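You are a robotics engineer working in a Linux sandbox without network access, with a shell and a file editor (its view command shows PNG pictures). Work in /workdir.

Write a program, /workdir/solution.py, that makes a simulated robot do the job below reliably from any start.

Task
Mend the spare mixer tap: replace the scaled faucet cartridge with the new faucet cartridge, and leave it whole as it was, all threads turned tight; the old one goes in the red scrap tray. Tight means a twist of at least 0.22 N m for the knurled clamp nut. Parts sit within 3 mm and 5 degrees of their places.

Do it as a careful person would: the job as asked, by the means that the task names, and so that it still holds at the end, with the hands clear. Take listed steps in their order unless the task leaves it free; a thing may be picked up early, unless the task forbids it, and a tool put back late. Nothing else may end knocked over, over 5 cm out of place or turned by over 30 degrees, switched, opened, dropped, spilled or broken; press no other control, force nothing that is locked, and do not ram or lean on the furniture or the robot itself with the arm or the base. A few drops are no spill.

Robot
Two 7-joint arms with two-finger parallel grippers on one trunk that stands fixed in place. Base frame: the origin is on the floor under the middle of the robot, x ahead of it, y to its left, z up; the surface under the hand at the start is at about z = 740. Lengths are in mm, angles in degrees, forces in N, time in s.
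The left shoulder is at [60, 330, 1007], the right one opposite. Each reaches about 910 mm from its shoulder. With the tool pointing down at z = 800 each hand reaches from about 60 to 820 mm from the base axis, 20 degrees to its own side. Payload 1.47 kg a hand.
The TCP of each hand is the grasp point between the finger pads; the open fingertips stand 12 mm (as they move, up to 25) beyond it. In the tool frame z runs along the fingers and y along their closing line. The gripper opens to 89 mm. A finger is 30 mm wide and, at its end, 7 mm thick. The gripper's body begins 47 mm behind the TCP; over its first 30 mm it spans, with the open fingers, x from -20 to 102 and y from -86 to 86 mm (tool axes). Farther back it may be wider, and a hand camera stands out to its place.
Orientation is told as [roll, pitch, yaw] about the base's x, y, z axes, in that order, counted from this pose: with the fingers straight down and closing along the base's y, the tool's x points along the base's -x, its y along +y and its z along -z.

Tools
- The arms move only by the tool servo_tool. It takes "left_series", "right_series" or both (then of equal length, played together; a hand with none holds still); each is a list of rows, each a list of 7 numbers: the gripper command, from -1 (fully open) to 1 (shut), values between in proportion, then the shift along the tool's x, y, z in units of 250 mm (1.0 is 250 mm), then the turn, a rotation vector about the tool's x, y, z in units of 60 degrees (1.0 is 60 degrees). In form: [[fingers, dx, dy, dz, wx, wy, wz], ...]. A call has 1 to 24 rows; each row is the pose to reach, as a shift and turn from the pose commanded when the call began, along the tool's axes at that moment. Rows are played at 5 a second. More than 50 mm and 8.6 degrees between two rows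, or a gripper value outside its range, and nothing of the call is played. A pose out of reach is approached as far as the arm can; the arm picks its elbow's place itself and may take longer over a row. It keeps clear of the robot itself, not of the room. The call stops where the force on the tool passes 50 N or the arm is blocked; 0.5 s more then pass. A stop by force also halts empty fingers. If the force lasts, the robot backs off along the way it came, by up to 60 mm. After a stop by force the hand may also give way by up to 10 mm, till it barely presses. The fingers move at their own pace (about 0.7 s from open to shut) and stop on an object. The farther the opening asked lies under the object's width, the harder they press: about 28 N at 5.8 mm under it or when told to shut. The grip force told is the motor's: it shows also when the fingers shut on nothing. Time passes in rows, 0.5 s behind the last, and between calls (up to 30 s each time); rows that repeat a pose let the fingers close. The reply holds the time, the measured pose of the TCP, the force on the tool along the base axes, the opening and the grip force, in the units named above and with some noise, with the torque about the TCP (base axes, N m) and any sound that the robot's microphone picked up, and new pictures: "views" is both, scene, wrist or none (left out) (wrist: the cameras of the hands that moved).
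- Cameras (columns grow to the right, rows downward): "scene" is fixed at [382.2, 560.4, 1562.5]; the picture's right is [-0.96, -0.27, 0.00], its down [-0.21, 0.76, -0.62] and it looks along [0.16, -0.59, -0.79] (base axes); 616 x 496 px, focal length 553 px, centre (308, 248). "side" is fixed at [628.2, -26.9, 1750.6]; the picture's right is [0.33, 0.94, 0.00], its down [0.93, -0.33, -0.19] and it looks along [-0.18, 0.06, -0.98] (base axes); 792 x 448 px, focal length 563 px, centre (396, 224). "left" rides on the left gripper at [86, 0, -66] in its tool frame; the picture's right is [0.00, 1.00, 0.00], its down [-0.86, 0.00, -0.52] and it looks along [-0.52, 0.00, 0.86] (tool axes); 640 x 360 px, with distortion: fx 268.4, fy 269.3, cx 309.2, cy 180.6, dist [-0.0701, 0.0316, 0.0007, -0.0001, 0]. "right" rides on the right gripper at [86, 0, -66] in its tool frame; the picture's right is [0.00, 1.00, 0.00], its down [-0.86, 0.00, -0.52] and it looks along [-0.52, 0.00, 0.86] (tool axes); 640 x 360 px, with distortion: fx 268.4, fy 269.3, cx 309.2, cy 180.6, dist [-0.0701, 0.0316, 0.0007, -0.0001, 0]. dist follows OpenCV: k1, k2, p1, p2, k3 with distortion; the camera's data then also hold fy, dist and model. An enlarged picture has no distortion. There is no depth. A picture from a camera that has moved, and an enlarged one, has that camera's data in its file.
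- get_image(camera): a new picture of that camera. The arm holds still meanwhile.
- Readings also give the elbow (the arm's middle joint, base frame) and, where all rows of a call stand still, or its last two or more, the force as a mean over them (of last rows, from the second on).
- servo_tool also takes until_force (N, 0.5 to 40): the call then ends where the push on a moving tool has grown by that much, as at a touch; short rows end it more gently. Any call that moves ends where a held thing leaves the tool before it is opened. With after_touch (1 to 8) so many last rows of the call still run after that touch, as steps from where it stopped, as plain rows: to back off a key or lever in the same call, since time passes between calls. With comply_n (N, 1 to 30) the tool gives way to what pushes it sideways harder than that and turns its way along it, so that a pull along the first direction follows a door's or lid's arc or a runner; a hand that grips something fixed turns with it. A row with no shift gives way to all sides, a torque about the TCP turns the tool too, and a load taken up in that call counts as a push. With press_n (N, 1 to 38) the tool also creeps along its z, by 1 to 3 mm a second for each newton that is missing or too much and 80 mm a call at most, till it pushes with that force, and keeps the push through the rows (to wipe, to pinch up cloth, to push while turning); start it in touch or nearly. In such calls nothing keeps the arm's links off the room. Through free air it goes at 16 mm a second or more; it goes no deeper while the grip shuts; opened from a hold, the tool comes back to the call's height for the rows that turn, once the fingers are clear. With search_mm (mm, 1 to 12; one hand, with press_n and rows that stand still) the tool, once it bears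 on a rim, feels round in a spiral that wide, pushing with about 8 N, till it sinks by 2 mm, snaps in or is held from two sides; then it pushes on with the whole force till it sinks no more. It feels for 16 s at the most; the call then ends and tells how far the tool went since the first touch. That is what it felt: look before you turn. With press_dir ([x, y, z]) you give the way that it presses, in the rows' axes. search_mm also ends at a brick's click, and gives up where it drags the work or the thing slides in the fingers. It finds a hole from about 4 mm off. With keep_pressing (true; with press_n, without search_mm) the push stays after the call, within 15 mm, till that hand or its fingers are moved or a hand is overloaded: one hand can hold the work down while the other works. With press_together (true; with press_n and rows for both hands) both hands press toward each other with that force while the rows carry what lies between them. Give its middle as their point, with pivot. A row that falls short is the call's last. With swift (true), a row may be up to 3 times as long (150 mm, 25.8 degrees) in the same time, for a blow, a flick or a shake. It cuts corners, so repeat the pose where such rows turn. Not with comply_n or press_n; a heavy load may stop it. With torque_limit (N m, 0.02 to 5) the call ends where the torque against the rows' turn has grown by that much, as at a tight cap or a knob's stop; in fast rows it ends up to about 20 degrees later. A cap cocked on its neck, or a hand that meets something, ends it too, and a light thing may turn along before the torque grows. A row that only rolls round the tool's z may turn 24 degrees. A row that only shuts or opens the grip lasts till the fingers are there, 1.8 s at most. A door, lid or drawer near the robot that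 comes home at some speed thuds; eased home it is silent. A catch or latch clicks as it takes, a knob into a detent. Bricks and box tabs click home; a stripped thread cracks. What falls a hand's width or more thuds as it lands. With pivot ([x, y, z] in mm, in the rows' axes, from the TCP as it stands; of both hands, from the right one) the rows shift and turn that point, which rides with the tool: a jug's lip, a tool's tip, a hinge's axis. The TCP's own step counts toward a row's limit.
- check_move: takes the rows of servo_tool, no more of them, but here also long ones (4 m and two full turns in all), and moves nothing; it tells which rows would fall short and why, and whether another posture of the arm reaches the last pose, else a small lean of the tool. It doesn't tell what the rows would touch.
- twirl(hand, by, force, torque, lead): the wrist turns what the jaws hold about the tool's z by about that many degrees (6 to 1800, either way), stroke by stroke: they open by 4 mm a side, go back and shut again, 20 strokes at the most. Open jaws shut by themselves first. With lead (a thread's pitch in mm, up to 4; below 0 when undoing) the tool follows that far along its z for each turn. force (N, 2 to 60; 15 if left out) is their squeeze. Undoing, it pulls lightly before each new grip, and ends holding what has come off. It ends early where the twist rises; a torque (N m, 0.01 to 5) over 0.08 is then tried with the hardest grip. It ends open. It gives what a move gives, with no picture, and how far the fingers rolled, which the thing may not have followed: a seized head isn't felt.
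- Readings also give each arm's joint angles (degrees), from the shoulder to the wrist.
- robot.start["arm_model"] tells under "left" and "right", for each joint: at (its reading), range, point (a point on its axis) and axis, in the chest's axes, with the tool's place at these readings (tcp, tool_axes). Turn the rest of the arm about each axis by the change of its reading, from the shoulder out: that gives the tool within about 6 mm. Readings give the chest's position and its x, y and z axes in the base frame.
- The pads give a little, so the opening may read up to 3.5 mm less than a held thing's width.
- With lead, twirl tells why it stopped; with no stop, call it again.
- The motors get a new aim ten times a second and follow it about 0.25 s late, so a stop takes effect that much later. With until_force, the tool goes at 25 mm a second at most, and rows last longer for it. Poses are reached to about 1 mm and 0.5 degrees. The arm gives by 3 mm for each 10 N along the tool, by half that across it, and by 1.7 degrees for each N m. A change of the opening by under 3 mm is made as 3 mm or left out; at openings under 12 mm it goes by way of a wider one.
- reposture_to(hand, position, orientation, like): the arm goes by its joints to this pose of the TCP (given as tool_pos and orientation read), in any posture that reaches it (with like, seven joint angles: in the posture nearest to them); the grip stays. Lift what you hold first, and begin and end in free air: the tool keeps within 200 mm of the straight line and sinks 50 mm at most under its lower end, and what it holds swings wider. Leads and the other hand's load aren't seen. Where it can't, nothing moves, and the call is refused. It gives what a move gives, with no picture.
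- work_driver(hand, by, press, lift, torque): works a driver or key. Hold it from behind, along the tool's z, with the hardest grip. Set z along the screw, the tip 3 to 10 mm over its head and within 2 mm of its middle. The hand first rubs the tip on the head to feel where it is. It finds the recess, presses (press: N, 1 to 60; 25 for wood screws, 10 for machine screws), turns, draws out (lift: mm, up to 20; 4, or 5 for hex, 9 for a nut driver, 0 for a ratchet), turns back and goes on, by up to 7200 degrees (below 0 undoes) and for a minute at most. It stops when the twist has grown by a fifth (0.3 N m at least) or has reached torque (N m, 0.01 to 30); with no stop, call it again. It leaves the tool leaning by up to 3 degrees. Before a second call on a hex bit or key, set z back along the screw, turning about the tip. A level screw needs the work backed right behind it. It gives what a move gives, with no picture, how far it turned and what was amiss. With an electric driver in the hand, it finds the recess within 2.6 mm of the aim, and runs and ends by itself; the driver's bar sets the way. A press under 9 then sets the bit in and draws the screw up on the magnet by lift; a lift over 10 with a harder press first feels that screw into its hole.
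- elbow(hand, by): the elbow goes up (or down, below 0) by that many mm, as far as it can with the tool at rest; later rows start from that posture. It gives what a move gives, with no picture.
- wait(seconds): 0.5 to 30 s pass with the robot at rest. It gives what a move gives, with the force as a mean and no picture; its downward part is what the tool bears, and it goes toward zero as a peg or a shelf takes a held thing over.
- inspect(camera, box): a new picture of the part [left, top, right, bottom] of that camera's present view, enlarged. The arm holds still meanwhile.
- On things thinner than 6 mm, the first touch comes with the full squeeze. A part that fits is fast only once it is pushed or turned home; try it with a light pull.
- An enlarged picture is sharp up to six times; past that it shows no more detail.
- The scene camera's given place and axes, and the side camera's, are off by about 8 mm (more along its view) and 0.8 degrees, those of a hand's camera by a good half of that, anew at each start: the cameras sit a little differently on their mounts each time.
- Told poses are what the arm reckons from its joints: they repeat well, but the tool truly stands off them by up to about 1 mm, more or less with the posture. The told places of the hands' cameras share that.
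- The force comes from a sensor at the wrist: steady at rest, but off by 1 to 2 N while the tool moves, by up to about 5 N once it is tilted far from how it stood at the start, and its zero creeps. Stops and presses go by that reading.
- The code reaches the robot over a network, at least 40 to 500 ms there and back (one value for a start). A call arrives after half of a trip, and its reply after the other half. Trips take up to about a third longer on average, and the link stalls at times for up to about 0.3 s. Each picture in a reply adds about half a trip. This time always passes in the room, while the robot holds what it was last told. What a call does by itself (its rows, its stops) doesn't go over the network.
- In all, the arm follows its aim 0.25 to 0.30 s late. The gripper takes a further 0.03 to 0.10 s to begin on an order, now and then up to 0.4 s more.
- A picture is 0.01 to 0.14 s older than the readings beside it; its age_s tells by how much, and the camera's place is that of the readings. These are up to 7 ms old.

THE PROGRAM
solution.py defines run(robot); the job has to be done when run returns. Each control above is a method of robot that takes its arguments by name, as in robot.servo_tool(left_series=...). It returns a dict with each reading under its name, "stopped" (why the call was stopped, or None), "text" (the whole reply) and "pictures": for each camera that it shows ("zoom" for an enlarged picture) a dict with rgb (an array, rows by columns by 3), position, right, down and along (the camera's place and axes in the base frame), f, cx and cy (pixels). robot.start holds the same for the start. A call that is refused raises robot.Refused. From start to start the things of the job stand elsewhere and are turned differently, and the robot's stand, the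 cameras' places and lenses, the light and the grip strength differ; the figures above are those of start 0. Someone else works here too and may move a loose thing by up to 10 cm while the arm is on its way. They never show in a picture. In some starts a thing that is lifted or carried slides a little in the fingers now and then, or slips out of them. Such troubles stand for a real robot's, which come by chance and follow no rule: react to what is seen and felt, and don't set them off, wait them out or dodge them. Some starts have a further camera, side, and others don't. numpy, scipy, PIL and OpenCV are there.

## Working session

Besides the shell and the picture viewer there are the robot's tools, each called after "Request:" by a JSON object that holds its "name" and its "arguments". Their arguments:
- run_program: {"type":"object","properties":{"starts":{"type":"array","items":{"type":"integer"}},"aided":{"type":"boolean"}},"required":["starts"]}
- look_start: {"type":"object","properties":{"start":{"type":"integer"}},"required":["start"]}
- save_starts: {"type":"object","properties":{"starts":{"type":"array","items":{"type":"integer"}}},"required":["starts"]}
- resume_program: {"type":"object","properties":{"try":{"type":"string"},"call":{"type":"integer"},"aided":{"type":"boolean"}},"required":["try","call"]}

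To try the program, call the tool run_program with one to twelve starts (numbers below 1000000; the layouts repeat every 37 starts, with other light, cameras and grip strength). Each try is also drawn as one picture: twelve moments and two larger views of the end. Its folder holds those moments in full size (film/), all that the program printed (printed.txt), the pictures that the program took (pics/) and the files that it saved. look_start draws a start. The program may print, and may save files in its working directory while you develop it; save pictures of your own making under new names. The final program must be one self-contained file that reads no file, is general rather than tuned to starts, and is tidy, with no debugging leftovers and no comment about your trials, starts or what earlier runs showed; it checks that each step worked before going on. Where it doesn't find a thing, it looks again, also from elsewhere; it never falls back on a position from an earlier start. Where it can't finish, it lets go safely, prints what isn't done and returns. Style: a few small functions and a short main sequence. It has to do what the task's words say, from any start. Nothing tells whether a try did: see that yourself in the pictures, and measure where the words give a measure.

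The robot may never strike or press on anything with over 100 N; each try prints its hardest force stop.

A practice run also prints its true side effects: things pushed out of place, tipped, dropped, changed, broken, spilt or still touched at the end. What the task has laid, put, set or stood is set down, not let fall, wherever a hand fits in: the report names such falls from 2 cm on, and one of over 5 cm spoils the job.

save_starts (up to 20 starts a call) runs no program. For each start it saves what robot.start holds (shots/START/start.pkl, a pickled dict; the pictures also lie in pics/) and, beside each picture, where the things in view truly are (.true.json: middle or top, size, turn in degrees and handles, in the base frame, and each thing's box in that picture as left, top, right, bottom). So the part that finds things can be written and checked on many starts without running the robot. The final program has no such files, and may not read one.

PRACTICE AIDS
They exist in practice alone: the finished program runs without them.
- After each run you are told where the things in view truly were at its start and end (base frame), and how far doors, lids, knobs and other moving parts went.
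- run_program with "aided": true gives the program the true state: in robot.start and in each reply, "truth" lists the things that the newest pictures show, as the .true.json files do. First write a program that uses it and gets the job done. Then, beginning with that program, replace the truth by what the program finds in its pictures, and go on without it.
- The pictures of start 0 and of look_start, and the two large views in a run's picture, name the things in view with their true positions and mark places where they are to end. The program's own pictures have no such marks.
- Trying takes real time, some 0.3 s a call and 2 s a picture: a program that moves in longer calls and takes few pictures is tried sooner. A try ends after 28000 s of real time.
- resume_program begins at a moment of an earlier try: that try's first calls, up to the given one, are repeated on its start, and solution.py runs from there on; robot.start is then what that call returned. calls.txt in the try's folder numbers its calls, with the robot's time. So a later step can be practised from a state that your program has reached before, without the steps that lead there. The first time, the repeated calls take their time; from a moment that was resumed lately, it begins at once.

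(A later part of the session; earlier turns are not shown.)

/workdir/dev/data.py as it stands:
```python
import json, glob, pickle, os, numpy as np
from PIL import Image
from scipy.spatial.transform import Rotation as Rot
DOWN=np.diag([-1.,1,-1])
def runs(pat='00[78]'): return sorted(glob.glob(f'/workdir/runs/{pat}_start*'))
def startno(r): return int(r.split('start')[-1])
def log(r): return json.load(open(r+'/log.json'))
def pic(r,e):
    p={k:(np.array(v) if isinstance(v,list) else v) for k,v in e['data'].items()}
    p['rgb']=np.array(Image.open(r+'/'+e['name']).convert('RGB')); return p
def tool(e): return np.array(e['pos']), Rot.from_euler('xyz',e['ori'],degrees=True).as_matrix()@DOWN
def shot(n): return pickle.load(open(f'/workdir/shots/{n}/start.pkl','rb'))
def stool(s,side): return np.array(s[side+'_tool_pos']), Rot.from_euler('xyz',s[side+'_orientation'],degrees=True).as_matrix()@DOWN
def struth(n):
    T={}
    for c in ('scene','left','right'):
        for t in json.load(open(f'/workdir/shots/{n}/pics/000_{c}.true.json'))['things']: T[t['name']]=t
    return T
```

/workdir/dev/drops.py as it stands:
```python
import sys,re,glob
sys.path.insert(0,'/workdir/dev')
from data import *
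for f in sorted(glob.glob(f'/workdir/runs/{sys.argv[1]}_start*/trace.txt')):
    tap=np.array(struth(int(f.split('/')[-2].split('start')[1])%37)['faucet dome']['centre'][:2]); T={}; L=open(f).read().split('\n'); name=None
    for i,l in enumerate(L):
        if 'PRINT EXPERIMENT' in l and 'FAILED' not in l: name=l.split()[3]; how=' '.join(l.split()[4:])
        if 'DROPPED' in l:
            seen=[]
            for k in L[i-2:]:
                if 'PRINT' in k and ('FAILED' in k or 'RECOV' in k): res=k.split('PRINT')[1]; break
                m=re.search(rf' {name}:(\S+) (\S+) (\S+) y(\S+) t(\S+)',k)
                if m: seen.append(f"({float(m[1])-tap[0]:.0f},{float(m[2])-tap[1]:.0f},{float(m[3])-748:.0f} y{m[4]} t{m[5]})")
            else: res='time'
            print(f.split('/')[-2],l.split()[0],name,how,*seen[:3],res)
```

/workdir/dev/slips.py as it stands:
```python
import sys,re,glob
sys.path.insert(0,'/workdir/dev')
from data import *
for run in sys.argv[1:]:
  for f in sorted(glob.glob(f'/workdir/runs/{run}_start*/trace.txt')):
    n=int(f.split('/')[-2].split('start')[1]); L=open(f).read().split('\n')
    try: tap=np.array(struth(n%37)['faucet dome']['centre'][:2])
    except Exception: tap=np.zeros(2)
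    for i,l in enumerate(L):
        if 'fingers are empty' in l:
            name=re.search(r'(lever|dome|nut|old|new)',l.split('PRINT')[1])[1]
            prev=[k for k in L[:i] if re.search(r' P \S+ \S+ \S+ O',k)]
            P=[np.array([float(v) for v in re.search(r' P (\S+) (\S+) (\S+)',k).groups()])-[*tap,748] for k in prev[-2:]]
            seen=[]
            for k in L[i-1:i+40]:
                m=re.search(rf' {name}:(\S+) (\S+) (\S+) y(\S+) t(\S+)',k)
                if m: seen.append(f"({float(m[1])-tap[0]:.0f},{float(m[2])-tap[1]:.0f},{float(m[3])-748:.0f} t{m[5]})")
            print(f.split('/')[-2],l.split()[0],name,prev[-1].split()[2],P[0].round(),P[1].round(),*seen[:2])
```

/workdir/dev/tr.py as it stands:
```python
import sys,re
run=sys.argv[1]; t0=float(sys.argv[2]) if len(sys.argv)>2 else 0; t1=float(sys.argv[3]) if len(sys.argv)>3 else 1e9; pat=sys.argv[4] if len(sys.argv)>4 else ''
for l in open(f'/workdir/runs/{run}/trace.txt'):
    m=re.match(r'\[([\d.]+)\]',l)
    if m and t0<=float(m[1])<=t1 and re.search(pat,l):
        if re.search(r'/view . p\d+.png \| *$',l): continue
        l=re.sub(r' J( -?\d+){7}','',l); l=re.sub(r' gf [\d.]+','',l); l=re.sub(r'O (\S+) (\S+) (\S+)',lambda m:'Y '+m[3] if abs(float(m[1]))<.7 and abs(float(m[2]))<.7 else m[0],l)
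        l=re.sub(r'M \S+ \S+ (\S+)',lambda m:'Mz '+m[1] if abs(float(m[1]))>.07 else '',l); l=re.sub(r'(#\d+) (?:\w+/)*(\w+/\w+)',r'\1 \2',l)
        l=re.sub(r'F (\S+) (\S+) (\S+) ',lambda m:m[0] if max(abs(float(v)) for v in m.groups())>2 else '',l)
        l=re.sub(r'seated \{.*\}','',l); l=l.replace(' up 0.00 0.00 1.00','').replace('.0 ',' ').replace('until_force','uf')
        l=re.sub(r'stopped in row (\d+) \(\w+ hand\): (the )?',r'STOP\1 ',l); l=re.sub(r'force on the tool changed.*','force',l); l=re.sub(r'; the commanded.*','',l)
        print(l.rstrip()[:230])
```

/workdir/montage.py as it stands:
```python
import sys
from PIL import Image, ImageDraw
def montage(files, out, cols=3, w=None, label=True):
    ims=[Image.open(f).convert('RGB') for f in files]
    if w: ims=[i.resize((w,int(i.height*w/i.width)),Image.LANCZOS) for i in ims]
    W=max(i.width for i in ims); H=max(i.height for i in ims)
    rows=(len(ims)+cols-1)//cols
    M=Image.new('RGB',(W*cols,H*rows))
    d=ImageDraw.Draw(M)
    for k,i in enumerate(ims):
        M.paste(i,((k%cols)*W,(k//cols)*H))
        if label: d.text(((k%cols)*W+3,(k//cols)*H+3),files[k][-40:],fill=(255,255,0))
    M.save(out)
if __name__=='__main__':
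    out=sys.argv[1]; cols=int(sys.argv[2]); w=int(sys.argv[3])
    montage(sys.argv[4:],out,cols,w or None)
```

Request:
{"name": "run_program", "arguments": {"starts": [0,1,2,3,4,5,6,7,9,13,15,17], "aided": true}}

```text
start 0: the program ran to its end; ended at 491 s after 277 calls; force stops 0; side effects: none; picture: runs/013_start0/film.png
truly, at the start (base frame, mm): new faucet cartridge middle [450.0, -236.0, 784.0], turned 171.0 degrees; faucet dome middle [558.0, -20.0, 869.0], turned -90.0 degrees; spare faucet lever middle [524.0, -20.0, 906.0], turned -90.0 degrees; scrap top [568.0, 270.0, 752.0], turned -90.0 degrees; spare mixer tap middle [523.0, -20.0, 807.0], turned -90.0 degrees; faucet board middle [498.0, -20.0, 744.0], turned -90.0 degrees
truly, at the end (base frame, mm): new faucet cartridge middle [559.0, -19.0, 868.0], turned -91.0 degrees; faucet dome middle [558.0, -20.0, 869.0], turned 93.0 degrees; spare faucet lever middle [524.0, -19.0, 906.0], turned -91.0 degrees; scaled faucet cartridge middle [568.0, 268.0, 788.0], turned 163.0 degrees; scrap top [568.0, 270.0, 752.0], turned -90.0 degrees; red scrap tray middle [568.0, 270.0, 760.0], turned -90.0 degrees
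PLAN ['lever off across .9', 'new on across .5']
DROPPED lever off across .9
remove lever: staged
The tap is mended.
time 491.1

start 1: the program ran to its end; ended at 859 s after 370 calls; force stops 0; side effects: none; picture: runs/013_start1/film.png
truly, at the start (base frame, mm): new faucet cartridge middle [576.0, -382.0, 784.0], turned 80.0 degrees; faucet dome middle [558.0, -170.0, 869.0], turned -90.0 degrees; spare faucet lever middle [524.0, -170.0, 906.0], turned -90.0 degrees; scrap top [568.0, 120.0, 752.0], turned -90.0 degrees; spare mixer tap middle [523.0, -170.0, 807.0], turned -90.0 degrees; faucet board middle [498.0, -170.0, 744.0], turned -90.0 degrees; red scrap tray middle [568.0, 120.0, 760.0], turned -90.0 degrees
truly, at the end (base frame, mm): new faucet cartridge middle [559.0, -171.0, 868.0], turned -89.0 degrees; faucet dome middle [558.0, -170.0, 869.0], turned 77.0 degrees; spare faucet lever middle [472.0, -283.0, 760.0], turned 63.0 degrees; scaled faucet cartridge middle [568.0, 119.0, 788.0], turned 11.0 degrees; scrap top [568.0, 120.0, 752.0], turned -90.0 degrees; faucet board middle [498.0, -170.0, 744.0], turned -90.0 degrees; spare mixer tap middle [523.0, -170.0, 807.0], turned -90.0 degrees
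PLAN ['lever off across .7', 'dome on across .9']
DROPPED lever off across .7
remove lever: staged
fit lever: there was no room to take it
fit lever: there was no room to take it
fit lever: there was no room to take it
fit lever: there was no room to take it
fit lever: there was no room to take it
fit lever: there was no room to take it
fit lever: there was no room to take it
fit lever: there was no room to take it
fit lever: there was no room to take it
fit lever: there was no room to take it
fit lever: there was no room to take it
fit lever: there was no room to take it
Stopped: twelve tries have failed. Not done: fit lever
time 859.1

start 2: the program ran to its end; ended at 881 s after 451 calls; force stops 0; side effects: fr dome is still touched; picture: runs/013_start2/film.png
truly, at the start (base frame, mm): new faucet cartridge middle [568.0, -290.0, 784.0], turned -109.0 degrees; faucet dome middle [608.0, -120.0, 869.0], turned -90.0 degrees; spare faucet lever middle [574.0, -120.0, 906.0], turned -90.0 degrees; scrap top [618.0, 170.0, 752.0], turned -90.0 degrees; spare mixer tap middle [573.0, -120.0, 807.0], turned -90.0 degrees; faucet board middle [548.0, -120.0, 744.0], turned -90.0 degrees
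truly, at the end (base frame, mm): new faucet cartridge middle [606.0, -122.0, 868.0], turned -95.0 degrees; knurled clamp nut middle [604.0, -121.0, 863.0], turned -117.0 degrees; faucet dome middle [604.0, -121.0, 869.0], turned 81.0 degrees; spare faucet lever middle [495.0, 23.0, 760.0], turned 125.0 degrees; scaled faucet cartridge middle [618.0, 170.0, 788.0], turned -77.0 degrees; scrap top [618.0, 170.0, 752.0], turned -90.0 degrees; spare mixer tap middle [569.0, -120.0, 807.0], turned -92.0 degrees; faucet board middle [548.0, -120.0, 744.0], turned -90.0 degrees; faucet leaflet middle [839.0, -179.0, 873.0], turned -91.0 degrees; red scrap tray middle [618.0, 170.0, 760.0], turned -90.0 degrees; lavender guest soap middle [817.0, 230.0, 759.0], turned -86.0 degrees
PLAN ['lever off rise .5', 'nut on across .95']
DROPPED lever off rise .5
remove lever: staged
DROPPED nut on across .95
fit nut: staged
fit nut: there was no room to take it
fit nut: there was no room to take it
fit nut: there was no room to take it
fit nut: it is not down on its seat
fit nut: it is not down on its seat
fit nut: the fingers are empty
fit nut: cannot see the nut
.py", line 470, in rise
    self.move(top, 6)
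    ~~~~~~~~~^^^^^^^^
  File "solution.py", line 1135, in _staged
    return _move(self, target, within)
  File "solution.py", line 448, in move
    if self.play(rows + rows[-1:]):
       ~~~~~~~~~^^^^^^^^^^^^^^^^^^
  File "solution.py", line 378, in play
    reply = self.robot.servo_tool(**{self.side + '_series': series}, **options)
  File "solution.py", line 1074, in call
    if _NOW[0] > _LIMIT: raise TimeoutError('development time limit')
                         ^^^^^^^^^^^^^^^^^^^^^^^^^^^^^^^^^^^^^^^^^^^^
TimeoutError: development time limit

time 880.6

start 3: the program ran to its end; ended at 719 s after 359 calls; force stops 0; side effects: none; picture: runs/013_start3/film.png
truly, at the start (base frame, mm): new faucet cartridge middle [541.0, -392.0, 784.0], turned 2.0 degrees; faucet dome middle [658.0, -170.0, 869.0], turned -90.0 degrees; spare faucet lever middle [624.0, -170.0, 906.0], turned -90.0 degrees; scrap top [668.0, 120.0, 752.0], turned -90.0 degrees
truly, at the end (base frame, mm): new faucet cartridge middle [660.0, -170.0, 868.0], turned -90.0 degrees; faucet dome middle [658.0, -170.0, 869.0], turned 74.0 degrees; spare faucet lever middle [624.0, -170.0, 906.0], turned -90.0 degrees; scaled faucet cartridge middle [667.0, 118.0, 770.0], turned 101.0 degrees; scrap top [668.0, 120.0, 752.0], turned -90.0 degrees
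PLAN ['old off across .5', 'lever on across .3']
DROPPED old off across .5
scrap old: staged
scrap old: there was no room to take it
DROPPED lever on across .3
fit lever: staged
fit lever: the fingers are empty
The tap is mended.
time 718.7

start 4: the program ran to its end; ended at 496 s after 276 calls; force stops 0; side effects: fr old was dropped, not set down; picture: runs/013_start4/film.png
truly, at the start (base frame, mm): new faucet cartridge middle [576.0, -243.0, 784.0], turned 130.0 degrees; faucet dome middle [658.0, -70.0, 869.0], turned -90.0 degrees; spare faucet lever middle [624.0, -70.0, 906.0], turned -90.0 degrees; scrap top [668.0, 220.0, 752.0], turned -90.0 degrees; spare mixer tap middle [623.0, -70.0, 807.0], turned -90.0 degrees; faucet board middle [598.0, -70.0, 744.0], turned -90.0 degrees
truly, at the end (base frame, mm): new faucet cartridge middle [576.0, -243.0, 784.0], turned 130.0 degrees; knurled clamp nut middle [755.0, -94.0, 756.0], turned 108.0 degrees; faucet dome middle [664.0, -220.0, 764.0], turned -7.0 degrees; spare faucet lever middle [527.0, -385.0, 757.0], turned -127.0 degrees; scaled faucet cartridge middle [794.0, -103.0, 757.0], turned -51.0 degrees; scrap top [668.0, 220.0, 752.0], turned -90.0 degrees
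PLAN ['dome off across .5', 'lever on across 1']
DROPPED dome off across .5
remove dome: staged
remove nut: the fingers are empty
remove nut: it is not on the tap
remove nut: cannot see the nut
remove nut: it is not on the tap
remove nut: cannot see the nut
remove nut: it is not on the tap
remove nut: cannot see the nut
remove nut: it is not on the tap
remove nut: cannot see the nut
remove nut: it is not on the tap
remove nut: cannot see the nut
remove nut: it is not on the tap
Stopped: twelve tries have failed. Not done: remove nut, scrap old, fit new, fit nut, fit dome, fit lever
time 495.9

start 5: the program ran to its end; ended at 468 s after 278 calls; force stops 0; side effects: none; picture: runs/013_start5/film.png
truly, at the start (base frame, mm): new faucet cartridge middle [622.0, -323.0, 784.0], turned 134.0 degrees; faucet dome middle [608.0, -120.0, 869.0], turned -90.0 degrees; spare faucet lever middle [574.0, -120.0, 906.0], turned -90.0 degrees; scrap top [618.0, 170.0, 752.0], turned -90.0 degrees
truly, at the end (base frame, mm): new faucet cartridge middle [611.0, -120.0, 868.0], turned -90.0 degrees; knurled clamp nut middle [609.0, -120.0, 863.0], turned 101.0 degrees; faucet dome middle [609.0, -120.0, 869.0], turned 83.0 degrees; spare faucet lever middle [575.0, -120.0, 906.0], turned -90.0 degrees; scaled faucet cartridge middle [617.0, 170.0, 769.0], turned -79.0 degrees; scrap top [618.0, 170.0, 752.0], turned -90.0 degrees
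PLAN ['old off across .6', 'lever on across .6']
DROPPED old off across .6
scrap old: staged
The tap is mended.
time 468.2

start 6: the program ran to its end; ended at 648 s after 230 calls; force stops 0; side effects: none; picture: runs/013_start6/film.png
truly, at the start (base frame, mm): new faucet cartridge middle [714.0, -163.0, 784.0], turned 117.0 degrees; faucet dome middle [658.0, 30.0, 869.0], turned -90.0 degrees; spare faucet lever middle [624.0, 30.0, 906.0], turned -90.0 degrees; scrap top [668.0, 320.0, 752.0], turned -90.0 degrees; spare mixer tap middle [623.0, 30.0, 807.0], turned -90.0 degrees; faucet board middle [598.0, 30.0, 744.0], turned -90.0 degrees; red scrap tray middle [668.0, 320.0, 760.0], turned -90.0 degrees
truly, at the end (base frame, mm): new faucet cartridge middle [714.0, -163.0, 784.0], turned 117.0 degrees; faucet dome middle [658.0, 30.0, 869.0], turned -90.0 degrees; spare faucet lever middle [661.0, 126.0, 782.0], turned 131.0 degrees; scaled faucet cartridge middle [659.0, 30.0, 868.0], turned -90.0 degrees; scrap top [668.0, 320.0, 752.0], turned -90.0 degrees
PLAN ['lever off across .45', 'nut off across .5']
DROPPED lever off across .45
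remove lever: staged
remove lever: cannot see the lever
remove lever: it is not on the tap
remove lever: cannot see the lever
remove lever: it is not on the tap
remove lever: cannot see the lever
remove lever: it is not on the tap
remove lever: cannot see the lever
remove lever: it is not on the tap
remove lever: cannot see the lever
remove lever: it is not on the tap
remove lever: cannot see the lever
Stopped: twelve tries have failed. Not done: remove lever, remove dome, remove nut, scrap old, fit new, fit nut, fit dome, fit lever
time 647.6

start 7: the program ran to its end; ended at 465 s after 211 calls; force stops 0; side effects: none; picture: runs/013_start7/film.png
truly, at the start (base frame, mm): new faucet cartridge middle [497.0, -329.0, 784.0], turned -36.0 degrees; faucet dome middle [608.0, -120.0, 869.0], turned -90.0 degrees; spare faucet lever middle [574.0, -120.0, 906.0], turned -90.0 degrees; scrap top [618.0, 170.0, 752.0], turned -90.0 degrees; spare mixer tap middle [573.0, -120.0, 807.0], turned -90.0 degrees; faucet board middle [548.0, -120.0, 744.0], turned -90.0 degrees
truly, at the end (base frame, mm): new faucet cartridge middle [497.0, -329.0, 784.0], turned -36.0 degrees; faucet dome middle [608.0, -120.0, 869.0], turned -90.0 degrees; spare faucet lever middle [715.0, -313.0, 759.0], turned 78.0 degrees; scaled faucet cartridge middle [609.0, -120.0, 868.0], turned -90.0 degrees; scrap top [618.0, 170.0, 752.0], turned -90.0 degrees
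PLAN ['lever off across 1', 'new on across 1']
remove lever: the fingers are empty
remove lever: cannot see the lever
remove lever: it is not on the tap
remove lever: cannot see the lever
remove lever: it is not on the tap
remove lever: cannot see the lever
remove lever: it is not on the tap
remove lever: cannot see the lever
remove lever: it is not on the tap
remove lever: cannot see the lever
remove lever: it is not on the tap
remove lever: cannot see the lever
Stopped: twelve tries have failed. Not done: remove lever, remove dome, remove nut, scrap old, fit new, fit nut, fit dome, fit lever
time 465.2

start 9: the program ran to its end; ended at 625 s after 352 calls; force stops 0; side effects: none; picture: runs/013_start9/film.png
truly, at the start (base frame, mm): new faucet cartridge middle [581.0, -323.0, 784.0], turned 101.0 degrees; faucet dome middle [608.0, -170.0, 869.0], turned -90.0 degrees; spare faucet lever middle [574.0, -170.0, 906.0], turned -90.0 degrees; scrap top [618.0, 120.0, 752.0], turned -90.0 degrees; spare mixer tap middle [573.0, -170.0, 807.0], turned -90.0 degrees; faucet board middle [548.0, -170.0, 744.0], turned -90.0 degrees
truly, at the end (base frame, mm): new faucet cartridge middle [579.0, -292.0, 784.0], turned 108.0 degrees; knurled clamp nut middle [560.0, -455.0, 756.0], turned 1.0 degrees; faucet dome middle [579.0, -292.0, 773.0], turned 0.0 degrees; spare faucet lever middle [572.0, -333.0, 760.0], turned 72.0 degrees; scaled faucet cartridge middle [622.0, 119.0, 788.0], turned -81.0 degrees; scrap top [618.0, 120.0, 752.0], turned -90.0 degrees; faucet board middle [548.0, -170.0, 744.0], turned -90.0 degrees
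PLAN ['lever off across .6', 'dome off across .35']
DROPPED lever off across .6
remove lever: staged
DROPPED dome off across .35
remove dome: staged
fit new: cannot see the new
fit new: cannot see the new
fit new: it is not on the tap
fit new: cannot see the new
fit new: it is not on the tap
fit new: cannot see the new
fit new: it is not on the tap
fit new: cannot see the new
fit new: it is not on the tap
fit new: cannot see the new
fit new: it is not on the tap
fit new: cannot see the new
Stopped: twelve tries have failed. Not done: fit new, fit nut, fit dome, fit lever
time 625.1

start 13: the program ran to its end; ended at 881 s after 435 calls; force stops 0; side effects: none; picture: runs/013_start13/film.png
truly, at the start (base frame, mm): new faucet cartridge middle [710.0, -271.0, 784.0], turned -151.0 degrees; faucet dome middle [708.0, -120.0, 869.0], turned -90.0 degrees; spare faucet lever middle [674.0, -120.0, 906.0], turned -90.0 degrees; scrap top [718.0, 170.0, 752.0], turned -90.0 degrees
truly, at the end (base frame, mm): new faucet cartridge middle [709.0, -119.0, 868.0], turned -90.0 degrees; knurled clamp nut middle [708.0, -120.0, 863.0], turned 128.0 degrees; faucet dome middle [708.0, -120.0, 869.0], turned 79.0 degrees; spare faucet lever middle [548.0, 63.0, 757.0], turned 36.0 degrees; scaled faucet cartridge middle [719.0, 169.0, 788.0], turned -109.0 degrees; scrap top [718.0, 170.0, 752.0], turned -90.0 degrees; red scrap tray middle [718.0, 170.0, 760.0], turned -90.0 degrees; spare mixer tap middle [673.0, -120.0, 807.0], turned -90.0 degrees; faucet board middle [648.0, -120.0, 744.0], turned -90.0 degrees
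PLAN ['lever off across .8', 'nut on across .6']
DROPPED lever off across .8
remove lever: staged
DROPPED nut on across .6
fit nut: staged
fit nut: there was no room to take it
fit nut: there was no room to take it
fit lever: there was no room to take it
fit lever: there was no room to take it
fit lever: it is not where it was
   ~~~~~~~~~~~^^^^^^^
  File "solution.py", line 426, in stroke
    return self.play(np.outer(np.arange(1, count + 1) / count, [0, 0, rise, 0, 0, by]), **options)
           ~~~~~~~~~^^^^^^^^^^^^^^^^^^^^^^^^^^^^^^^^^^^^^^^^^^^^^^^^^^^^^^^^^^^^^^^^^^^^^^^^^^^^^^
  File "solution.py", line 378, in play
    reply = self.robot.servo_tool(**{self.side + '_series': series}, **options)
  File "solution.py", line 1074, in call
    if _NOW[0] > _LIMIT: raise TimeoutError('development time limit')
                         ^^^^^^^^^^^^^^^^^^^^^^^^^^^^^^^^^^^^^^^^^^^^
TimeoutError: development time limit

time 881.1

start 15: the program ran to its end; ended at 884 s after 432 calls; force stops 0; side effects: none; picture: runs/013_start15/film.png
truly, at the start (base frame, mm): new faucet cartridge middle [460.0, -327.0, 784.0], turned 3.0 degrees; faucet dome middle [558.0, -70.0, 869.0], turned -90.0 degrees; spare faucet lever middle [524.0, -70.0, 906.0], turned -90.0 degrees; scrap top [568.0, 220.0, 752.0], turned -90.0 degrees; spare mixer tap middle [523.0, -70.0, 807.0], turned -90.0 degrees; faucet board middle [498.0, -70.0, 744.0], turned -90.0 degrees; red scrap tray middle [568.0, 220.0, 760.0], turned -90.0 degrees
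truly, at the end (base frame, mm): new faucet cartridge middle [560.0, -69.0, 868.0], turned -90.0 degrees; faucet dome middle [559.0, -70.0, 869.0], turned 137.0 degrees; spare faucet lever middle [530.0, -201.0, 757.0], turned -57.0 degrees; scaled faucet cartridge middle [569.0, 220.0, 788.0], turned -72.0 degrees; scrap top [568.0, 220.0, 752.0], turned -90.0 degrees; spare mixer tap middle [524.0, -70.0, 807.0], turned -90.0 degrees; faucet board middle [498.0, -70.0, 744.0], turned -90.0 degrees; faucet leaflet middle [852.0, -33.0, 873.0], turned -95.0 degrees; red scrap tray middle [568.0, 220.0, 760.0], turned -90.0 degrees
PLAN ['lever off shove -20,-105', 'dome on across 1']
SHOVED lever
DROPPED dome on across 1
fit dome: staged
fit dome: cannot see the dome
fit lever: there was no room to take it
fit lever: there was no room to take it
fit lever: there was no room to take it
fit lever: there was no room to take it
fit lever: there was no room to take it
fit lever: there was no room to take it
fit lever: there was no room to take it
fit lever: there was no room to take it
y", line 490, in travel
    self.move(top, 6)
    ~~~~~~~~~^^^^^^^^
  File "solution.py", line 1135, in _staged
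    return _move(self, target, within)
  File "solution.py", line 448, in move
    if self.play(rows + rows[-1:]):
       ~~~~~~~~~^^^^^^^^^^^^^^^^^^
  File "solution.py", line 378, in play
    reply = self.robot.servo_tool(**{self.side + '_series': series}, **options)
  File "solution.py", line 1074, in call
    if _NOW[0] > _LIMIT: raise TimeoutError('development time limit')
                         ^^^^^^^^^^^^^^^^^^^^^^^^^^^^^^^^^^^^^^^^^^^^
TimeoutError: development time limit

time 884.3

start 17: the program ran to its end; ended at 885 s after 409 calls; force stops 0; side effects: none; picture: runs/013_start17/film.png
truly, at the start (base frame, mm): new faucet cartridge middle [668.0, -120.0, 784.0], turned 22.0 degrees; faucet dome middle [608.0, 30.0, 869.0], turned -90.0 degrees; spare faucet lever middle [574.0, 30.0, 906.0], turned -90.0 degrees; scrap top [618.0, 320.0, 752.0], turned -90.0 degrees
truly, at the end (base frame, mm): new faucet cartridge middle [610.0, 31.0, 868.0], turned -90.0 degrees; knurled clamp nut middle [608.0, 30.0, 863.0], turned 124.0 degrees; faucet dome middle [608.0, 30.0, 869.0], turned 93.0 degrees; spare faucet lever middle [507.0, -73.0, 763.0], turned 75.0 degrees; scaled faucet cartridge middle [619.0, 323.0, 788.0], turned -61.0 degrees; scrap top [618.0, 320.0, 752.0], turned -90.0 degrees; spare mixer tap middle [573.0, 30.0, 807.0], turned -90.0 degrees; faucet board middle [548.0, 30.0, 744.0], turned -90.0 degrees; red scrap tray middle [618.0, 320.0, 760.0], turned -90.0 degrees
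PLAN ['nut off across .3', 'lever on across .8']
DROPPED nut off across .3
remove nut: staged
DROPPED lever on across .8
fit lever: staged
fit lever: it is not where it was
fit lever: it is not where it was
fit lever: it is not where it was
fit lever: it is not where it was
fit lever: it is not where it was
fit lever: it is not where it was
fit lever: it is not where it was
fit lever: it is not where it was
fit lever: it is not where it was
fit lever: it is not where it was
fit lever: it is not where it was
Stopped: twelve tries have failed. Not done: fit lever
, line 476, in park
    self.move(home, 15)
    ~~~~~~~~~^^^^^^^^^^
  File "solution.py", line 1135, in _staged
    return _move(self, target, within)
  File "solution.py", line 448, in move
    if self.play(rows + rows[-1:]):
       ~~~~~~~~~^^^^^^^^^^^^^^^^^^
  File "solution.py", line 378, in play
    reply = self.robot.servo_tool(**{self.side + '_series': series}, **options)
  File "solution.py", line 1074, in call
    if _NOW[0] > _LIMIT: raise TimeoutError('development time limit')
                         ^^^^^^^^^^^^^^^^^^^^^^^^^^^^^^^^^^^^^^^^^^^^
TimeoutError: development time limit

time 885.1
```

```bash
cd /workdir; python dev/slips.py 013; python dev/drops.py 013 2>/dev/null | head -0; grep -n "fingers are empty" runs/013_start4/trace.txt; python dev/tr.py 013_start4 150 200 | tail -32; echo; python dev/tr.py 013_start7 12 45 | head -30
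```

```text
013_start2 [500.8] nut put_down/travel/rise/move [ -5.  -2. 188.] [ -5.  -2. 222.] (-4,-2,128 t180)
013_start3 [552.4] lever fetch/hand_over/rise/move [  -7. -306.   41.] [  -7. -306.  201.] (-43,-310,12 t177) (-44,-310,12 t177)
013_start4 [139.9] nut remove/lay_aside/take_off/feel [  0.   1. 140.] [  0.   0. 168.] (0,0,120 t0) (3,1,174 t7)
013_start7 [41.9] lever put_down/put_down/travel/move [  22. -235.  223.] [  26. -270.  222.] (108,-191,12 t11) (107,-193,11 t13)
95:[139.9] PRINT remove nut: the fingers are empty
[151.5] #86 travel/move r 4  P 640 0.7 969.5 Y -0.4  gap 33.9 |
[151.5]   > spot nut False p8
[154.2] #88 travel/move r 8  P 639.7 -200.1 970.5 Y -17.7  gap 33.9 |
[154.2]   > spot nut False p9
[157.3] #90 travel/move r 10  P 459 -1.2 970.7 Y 9.5  gap 33.9 |
[157.3]   > spot nut False p10
[159.8] #92 travel/move r 8  P 461.3 -200.4 969.5 Y -11.8  gap 33.9 |
[159.8]   > spot nut False p11
[162.8] #94 park/move r 10  P 299.5 -419.5 1021.1 Y -44.9  gap 33.9 |
[165.0] #95 travel/unfold l 0  P 606.9 206.5 1050.1 Y 17.2  gap 88.9 |
[166.4] #96 travel/move l 4  P 639.7 200.5 969.6 Y 17.2  gap 88.9 |
[166.4]   > spot nut True p12 736.3 -103.5 771.2 yaw 35 up -1.00 0.00 0.00 s0.45
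[170.5] #98 park/move l 14  P 298.2 418.2 1018.4 Y 45.5  gap 88.9 |
[172.5] #99 travel/unfold r 0  P 590.9 -151.6 1050.3 Y -11.6  gap 33.9 |
[174.3] #100 travel/move r 6  P 712.9 -112.1 966.6 Y -11.2  gap 33.9 |
[174.3]   > spot nut False p13 736.3 -103.5 771.2 yaw 35 up -1.00 0.00 0.00 s0.04
[177.6] #102 travel/move r 11  P 638.8 -399.4 969.8 Y -37  gap 33.9 |
[177.6]   > spot nut False p14 736.3 -103.5 771.2 yaw 35 up -1.00 0.00 0.00 s0.09
[182.8] #104 travel/move r 21  P 460.4 199.9 969.1 Y 22.8  gap 33.9 |
[182.8]   > spot nut False p15 736.3 -103.5 771.2 yaw 35 up -1.00 0.00 0.00 s0.01
[188.1] #106 travel/move r 20  P 461.2 -400.4 968.7 Y -39.7  gap 33.9 |
[188.1]   > spot nut False p16 736.3 -103.5 771.2 yaw 35 up -1.00 0.00 0.00 s-1.00
[190.4] #108 park/move r 7  P 300 -418.8 1019.5 Y -45.2  gap 33.9 |
[192.5] #109 travel/unfold l 0  P 616.7 396.8 1050.3 Y 36.8  gap 88.9 |
[193.9] #110 travel/move l 4  P 639 400.7 969.4 Y 36.8  gap 88.9 |
[193.9]   > spot nut True p17 664.2 219.2 775.2 yaw -106 up -1.00 0.00 0.00 s0.61
[196.6] #112 travel/move l 7  P 665 218.8 970.5 Y 20  gap 88.9 |
[196.6]   > spot nut False p18 664.2 219.2 775.2 yaw -106 up -1.00 0.00 0.00 s-0.44
[199.7] #114 travel/move l 10  P 460.8 401.4 968.7 Y 39.7  gap 88.9 |
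[199.7]   > spot nut False p19 664.2 219.2 775.2 yaw -106 up -1.00 0.00 0.00 s-0.59
[199.7] PRINT remove nut: cannot see the nut

[12.0] #3 travel/move r 4  P 610.8 -121.3 969.6 Y -9.4  gap 88.9 |
[12.0]   > spot tap True p0 608.8 -120.5 748 yaw -179.5 s0.97
[12.0]   > spot tap True p1 609.4 -120.7 748 yaw 180 s0.97
[14.2] #6 feel_top/jaws r 1  P 610.8 -121.3 969.5 Y -9.4  gap 0 |
[15.4] #7 travel/move r 3  P 609 -119.7 970.5 Y 0.2  gap 0 |
[18.0] #8 feel_top/feel r 10 uf=4 P 608.4 -120.8 941.4 Y 0.2  gap 0 |  STOP10 force
[18.0]   > feel_top lever 0.9  axis 608.8 -120.5 748 yaw 180.0
[19.1] #9 take_off/back_off r 2  P 609.2 -121.4 945.3 Y 0.2  gap 0 |
[20.3] #10 open_for/jaws r 1  P 609.2 -120.7 944.9 Y 0.2  gap 61.2 |
[22.4] #11 take_off/feel r 7 uf=5 P 608.9 -120 917.5 Y 0.2  gap 61.2 |
[24.2] #12 shut/jaws r 1  P 608.8 -119.5 917.7 Y 0.2  gap 34.6 |
[26.9] #13 take_off/feel r 10 uf=25 P 608.8 -120.4 957.8 Y 0.2  gap 34.6 |  lever:574 -121 945 y-90 t1 heard: pop
[28.6] #14 rise/move r 2  P 608.9 -120.7 970 Y 0.2  gap 34.6 |  lever:574 -121 958 y-90 t1
[34.1] #15 travel/move r 24  P 619.8 -237.3 969.6 Y -125.2  gap 34.6 |  lever:639 -210 957 y145 t1
[39.6] #16 travel/move r 24  P 629.9 -354.6 970.6 Y 109.4  gap 34.6 |  lever:641 -387 958 y19 t1
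[41.9] #17 travel/move r 21  P 634.3 -390.5 970.4 Y 70.2  gap 0 |  lever:716 -311 760 y78 t11 heard: thud, thud STOP9 held thing left the tool
[41.9] PRINT remove lever: the fingers are empty
[44.9] #18 travel/stroke r 11  P 633.8 -390.9 969.9 Y -35.7  gap 0 |  lever:715 -313 759 y78 t13
[44.9]   > spot lever False p2
```

```bash
cd /workdir; python dev/tr.py 013_start4 95 152 | cut -c1-200; python montage.py tmp/m.png 3 640 runs/013_start4/p007.png runs/013_start4/p013.png runs/013_start4/p017.png runs/013_start7/p002.png runs/013_start7/p003.png runs/013_start6/p006.png
```

```text
[96.0] #57 grip/stroke r 4  P 657.7 -69.5 880.5 Y -90  gap 72.8 |
[97.9] #58 shut/jaws r 1  P 658.1 -69.5 880.5 Y -89.9 F -2.4 -1.2 1.6  gap 47.2 |
[98.9] #59 grip/shut r 2  P 658.1 -69.6 880.5 Y -89.9  gap 47.2 |
[99.9] #60 open_for/jaws r 1  P 657.2 -69.7 880.6 Y -89.9  gap 72.8 |
[102.5] #61 regrip/stroke r 10  P 657.3 -68.9 880.8 Y 53.4  gap 72.8 |
[104.3] #62 shut/jaws r 1  P 658.1 -69.8 881 Y 53.6 F 2.7 -1 -0.1  gap 48.3 |
[105.3] #63 regrip/shut r 2  P 658.1 -69.8 881 Y 53.6  gap 48.3 |
[108.5] #64 unscrew/stroke r 13  P 658.2 -69.8 882.4 Y -6.2 F -1.6 -1.3 3.2  gap 48.3 |  nut:658 -70 865 y-151 t0
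[109.7] #65 open_for/jaws r 1  P 658.2 -69.7 881.6 Y -6.2  gap 72.8 |
[112.8] #66 regrip/stroke r 13  P 658.3 -69.4 881.4 Y 53  gap 72.8 |
[115.0] #67 shut/jaws r 1  P 658.4 -69.6 881.3 Y 53.2  gap 48.3 |
[118.2] #68 unscrew/stroke r 13  P 658.5 -69.6 883.3 Y -6.7  gap 48.3 |  nut:658 -70 866 y149 t0
[119.4] #69 open_for/jaws r 1  P 658.3 -69.3 883.1 Y -6.7  gap 72.8 |
[122.6] #70 regrip/stroke r 13  P 658 -69.9 883.7 Y 53.2  gap 72.8 |
[124.3] #71 shut/jaws r 1  P 658 -70.1 883.3 Y 53.4 F -0.3 -2.7 -0.3  gap 48.3 |
[127.5] #72 unscrew/stroke r 13  P 657.9 -69.5 884.8 Y -6.2  gap 47.9 |  nut:658 -70 867 y88 t0
[128.7] #73 open_for/jaws r 1  P 658.1 -69.7 884 Y -6.2  gap 72.8 |
[131.9] #74 regrip/stroke r 13  P 658.2 -70 884.4 Y 53.2  gap 72.8 |
[133.6] #75 shut/jaws r 1  P 658.2 -70 884.3 Y 53.2  gap 47.9 |
[136.8] #76 unscrew/stroke r 13  P 658.3 -69.4 885.4 Y -6.3  gap 47.9 |  nut:658 -69 868 y28 t0
[138.0] #77 take_off/unscrew r 3  P 658.1 -69.4 888.1 Y -6.6  gap 47.9 |  nut:658 -69 871 y28 t0
[139.9] #78 take_off/feel r 10 uf=25 P 658.1 -69.6 915.7 Y -6.6  gap 10.1 |  nut:658 -70 868 y23 t0 old:659 -69 868 y-97 t0 STOP7 held thing left the tool
[139.9] PRINT remove nut: the fingers are empty
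[141.2] #79 travel/move r 3  P 658.6 -69.2 974.9 Y -6.6  gap 10.1 |  nut:661 -69 922 y23 t7 old:663 -70 927 y-97 t7 tap:637 -74 807 y-90 t0
[141.2] #80 look/view r p006.png |  nut:660 -70 916 y23 t7 old:661 -70 921 y-97 t7
[141.2]   > spot tap True p6 669.6 -73.3 748 yaw 180 s0.81
[142.4] #81 feel_top/jaws r 1  P 658.2 -69.4 969.8 Y -6.6  gap 33.9 |  nut:757 -94 756 y107 t169 old:810 -134 759 y-51 t100 heard: thud
[143.6] #82 travel/move r 3  P 669.4 -73.3 970.6 Y 0.1  gap 33.9 |  nut:755 -94 756 y108 t180 old:794 -103 757 y-51 t90
[148.4] #83 feel_top/feel r 21 uf=4 P 669.6 -73.1 890.5 Y 0.1 F -0.6 -0.5 2.6  gap 33.9 |
[148.4] PRINT remove nut: it is not on the tap
[149.8] #84 travel/move r 4  P 669.5 -73.8 968.5 Y -6.9  gap 33.9 |
[149.8]   > spot nut False p7
[151.5] #86 travel/move r 4  P 640 0.7 969.5 Y -0.4  gap 33.9 |
[151.5]   > spot nut False p8
```

View /workdir/tmp/m.png

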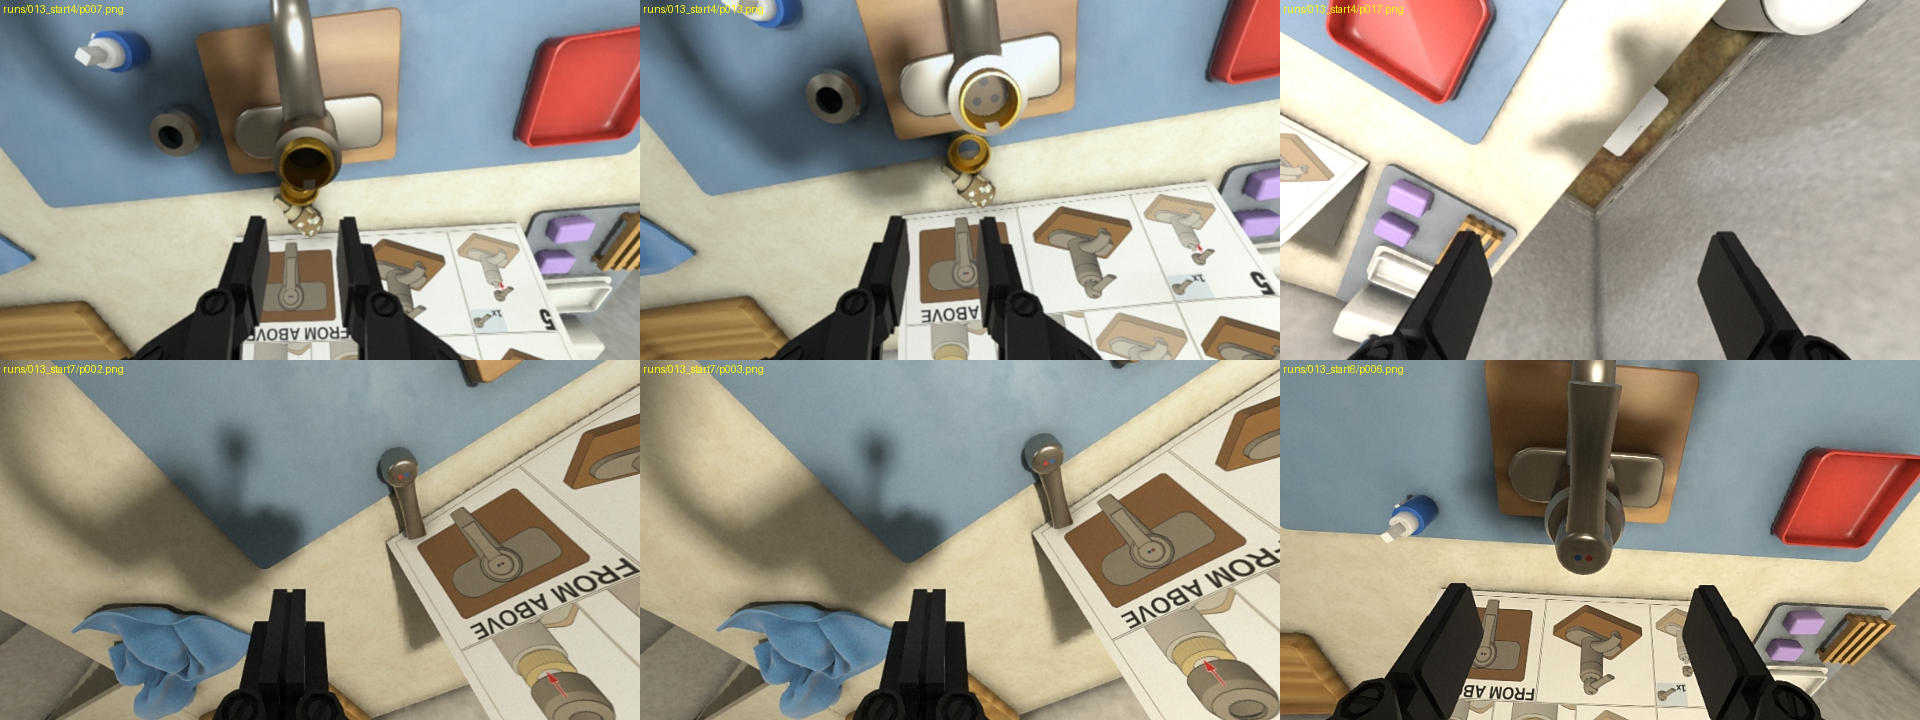

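```bash
cd /workdir; t=$(grep -m1 "no room" runs/013_start1/trace.txt | tr -d '[' | cut -d. -f1); python dev/tr.py 013_start1 $((t-45)) $((t+75)) | cut -c1-190
```

```text
[418.0] #219 feel_top/feel r 17 uf=4 P 557.2 -171.2 911.5 Y 0.4  gap 23.8 |  STOP17 force
[418.0]   > feel_top dome 1.4  axis 557.7 -171.5 748 yaw -179.5
[421.3] #220 press_home/press r 10 press_n=26 P 559 -170.7 910.5 Y 0.6 F -10.2 -3 26.8  gap 20.5 |  dome:558 -170 869 y77 t0 heard: snap
[422.9] #221 press_home/back_off r 2  P 557.5 -172 919.5 Y 0.6  gap 24.5 |
[424.4] #222 travel/move r 4  P 557.3 -171.3 970.1 Y -12.5  gap 24.5 |
[424.4]   > spot tap True p25 558.1 -173.1 748 yaw -179.5 s0.96
[426.4] #224 travel/move r 4  P 557.9 -171.7 970.2 Y 0.7  gap 24.5 |
[430.6] #225 feel_top/feel r 17 uf=4 P 558.2 -171.5 910.3 Y 0.6  gap 24.5 |  STOP17 force
[430.6]   > feel_top dome 0.2  axis 557.7 -171.5 748 yaw -179.5
[431.9] #226 rise/move r 3  P 557.1 -171.4 970.7 Y 0.6  gap 24.5 |
[433.9] #227 travel/move r 6  P 503.5 -298.6 969 Y -26  gap 24.5 |
[433.9]   > spot lever True p26 506.5 -299.8 754 yaw 154.2 up -0.34 0.00 0.94 s0.82
[445.6] #229 push_clear/jaws r 1  P 503.7 -298.2 969.1 Y -25.9  gap 0 |
[448.6] #230 travel/stroke r 11  P 504.6 -298.3 969.3 Y 84.6  gap 0 |
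[449.8] #231 travel/move r 3  P 510.2 -256.3 970 Y 90.2  gap 0 |
[451.6] #232 travel/move r 5  P 509.4 -256.4 841.7 O 0.1 -19.7 89.6  gap 0 |
[454.6] #233 push_clear/feel r 12 uf=5 P 510.6 -256.3 797.8 O 0.1 -19.6 89.6  gap 0 |
[458.9] #234 push_clear/feel r 18 uf=8 P 461.4 -305.7 797 O 0 -20.1 89.7  gap 0 |  lever:471 -281 760 y64 t177
[460.0] #235 push_clear/feel r 2 uf=8 P 466.8 -300 797.1 O 0.1 -20.1 89.7  gap 0 |
[460.0] PRINT fit lever: there was no room to take it
[462.1] #236 rise/move r 7  P 466.3 -300 969.5 Y 90  gap 0 |
[467.7] #237 travel/unfold r 0  P 593.7 -159.9 1049.6 Y -12.2  gap 0 |
[469.2] #238 travel/move r 4  P 557.4 -172.1 970.5 Y -12.7  gap 0 |
[469.2]   > spot tap True p27 558.2 -173 748 yaw -179.5 s0.96
[471.5] #240 travel/move r 6  P 506.8 -299.8 969.3 Y -25.8  gap 0 |
[471.5]   > spot lever True p28 505.9 -300.2 754 yaw 154 up -0.34 0.00 0.94 s0.83
[484.9] #242 travel/stroke r 11  P 507.2 -299.4 970.1 Y 84.2  gap 0 |
[486.2] #243 travel/move r 3  P 509.3 -256.8 968.9 Y 90.2  gap 0 |
[487.9] #244 travel/move r 5  P 509.6 -256.4 842.3 O -0.1 -20 89.9  gap 0 |
[491.3] #245 push_clear/feel r 12 uf=5 P 510 -257.3 798.1 O -0.1 -20 89.9  gap 0 |  STOP12 force
[495.6] #246 push_clear/feel r 18 uf=8 P 460.3 -306.6 798.3 O -0.2 -20 89.9  gap 0 |
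[496.7] #247 push_clear/feel r 2 uf=8 P 465.8 -300.7 798.3 O -0.1 -20 89.9  gap 0 |
[496.7] PRINT fit lever: there was no room to take it
[498.8] #248 rise/move r 7  P 466.1 -301.2 970 Y 90  gap 0 |
[504.4] #249 travel/unfold r 0  P 593.5 -160.2 1050.1 Y -12.4  gap 0 |
[505.9] #250 travel/move r 4  P 557.6 -172.2 970.1 Y -12.5  gap 0 |
[505.9]   > spot tap True p29 558 -173.2 748 yaw -179.5 s0.96
[508.2] #252 travel/move r 6  P 506.5 -299.7 969.6 Y -26  gap 0 |
[508.2]   > spot lever True p30 506 -300.2 754 yaw 153.8 up -0.34 0.00 0.94 s0.83
[521.1] #254 travel/stroke r 11  P 506.7 -299.4 969.7 Y 84.4  gap 0 |
[522.4] #255 travel/move r 3  P 509.5 -256.6 969.5 Y 90.4  gap 0 |
[524.1] #256 travel/move r 5  P 509.7 -257.2 841.9 O 0 -19.9 89.8  gap 0 |
[527.5] #257 push_clear/feel r 12 uf=5 P 510.2 -256.6 798 O -0.1 -19.8 89.8  gap 0 |  STOP12 force
[531.8] #258 push_clear/feel r 18 uf=8 P 460.5 -305.8 798.2 O -0.1 -19.9 89.8  gap 0 |
[532.9] #259 push_clear/feel r 2 uf=8 P 466 -300.4 798.2 O 0 -19.8 89.9  gap 0 |
[532.9] PRINT fit lever: there was no room to take it
[535.0] #260 rise/move r 7  P 466.1 -300.6 969.7 Y 89.9  gap 0 |
```

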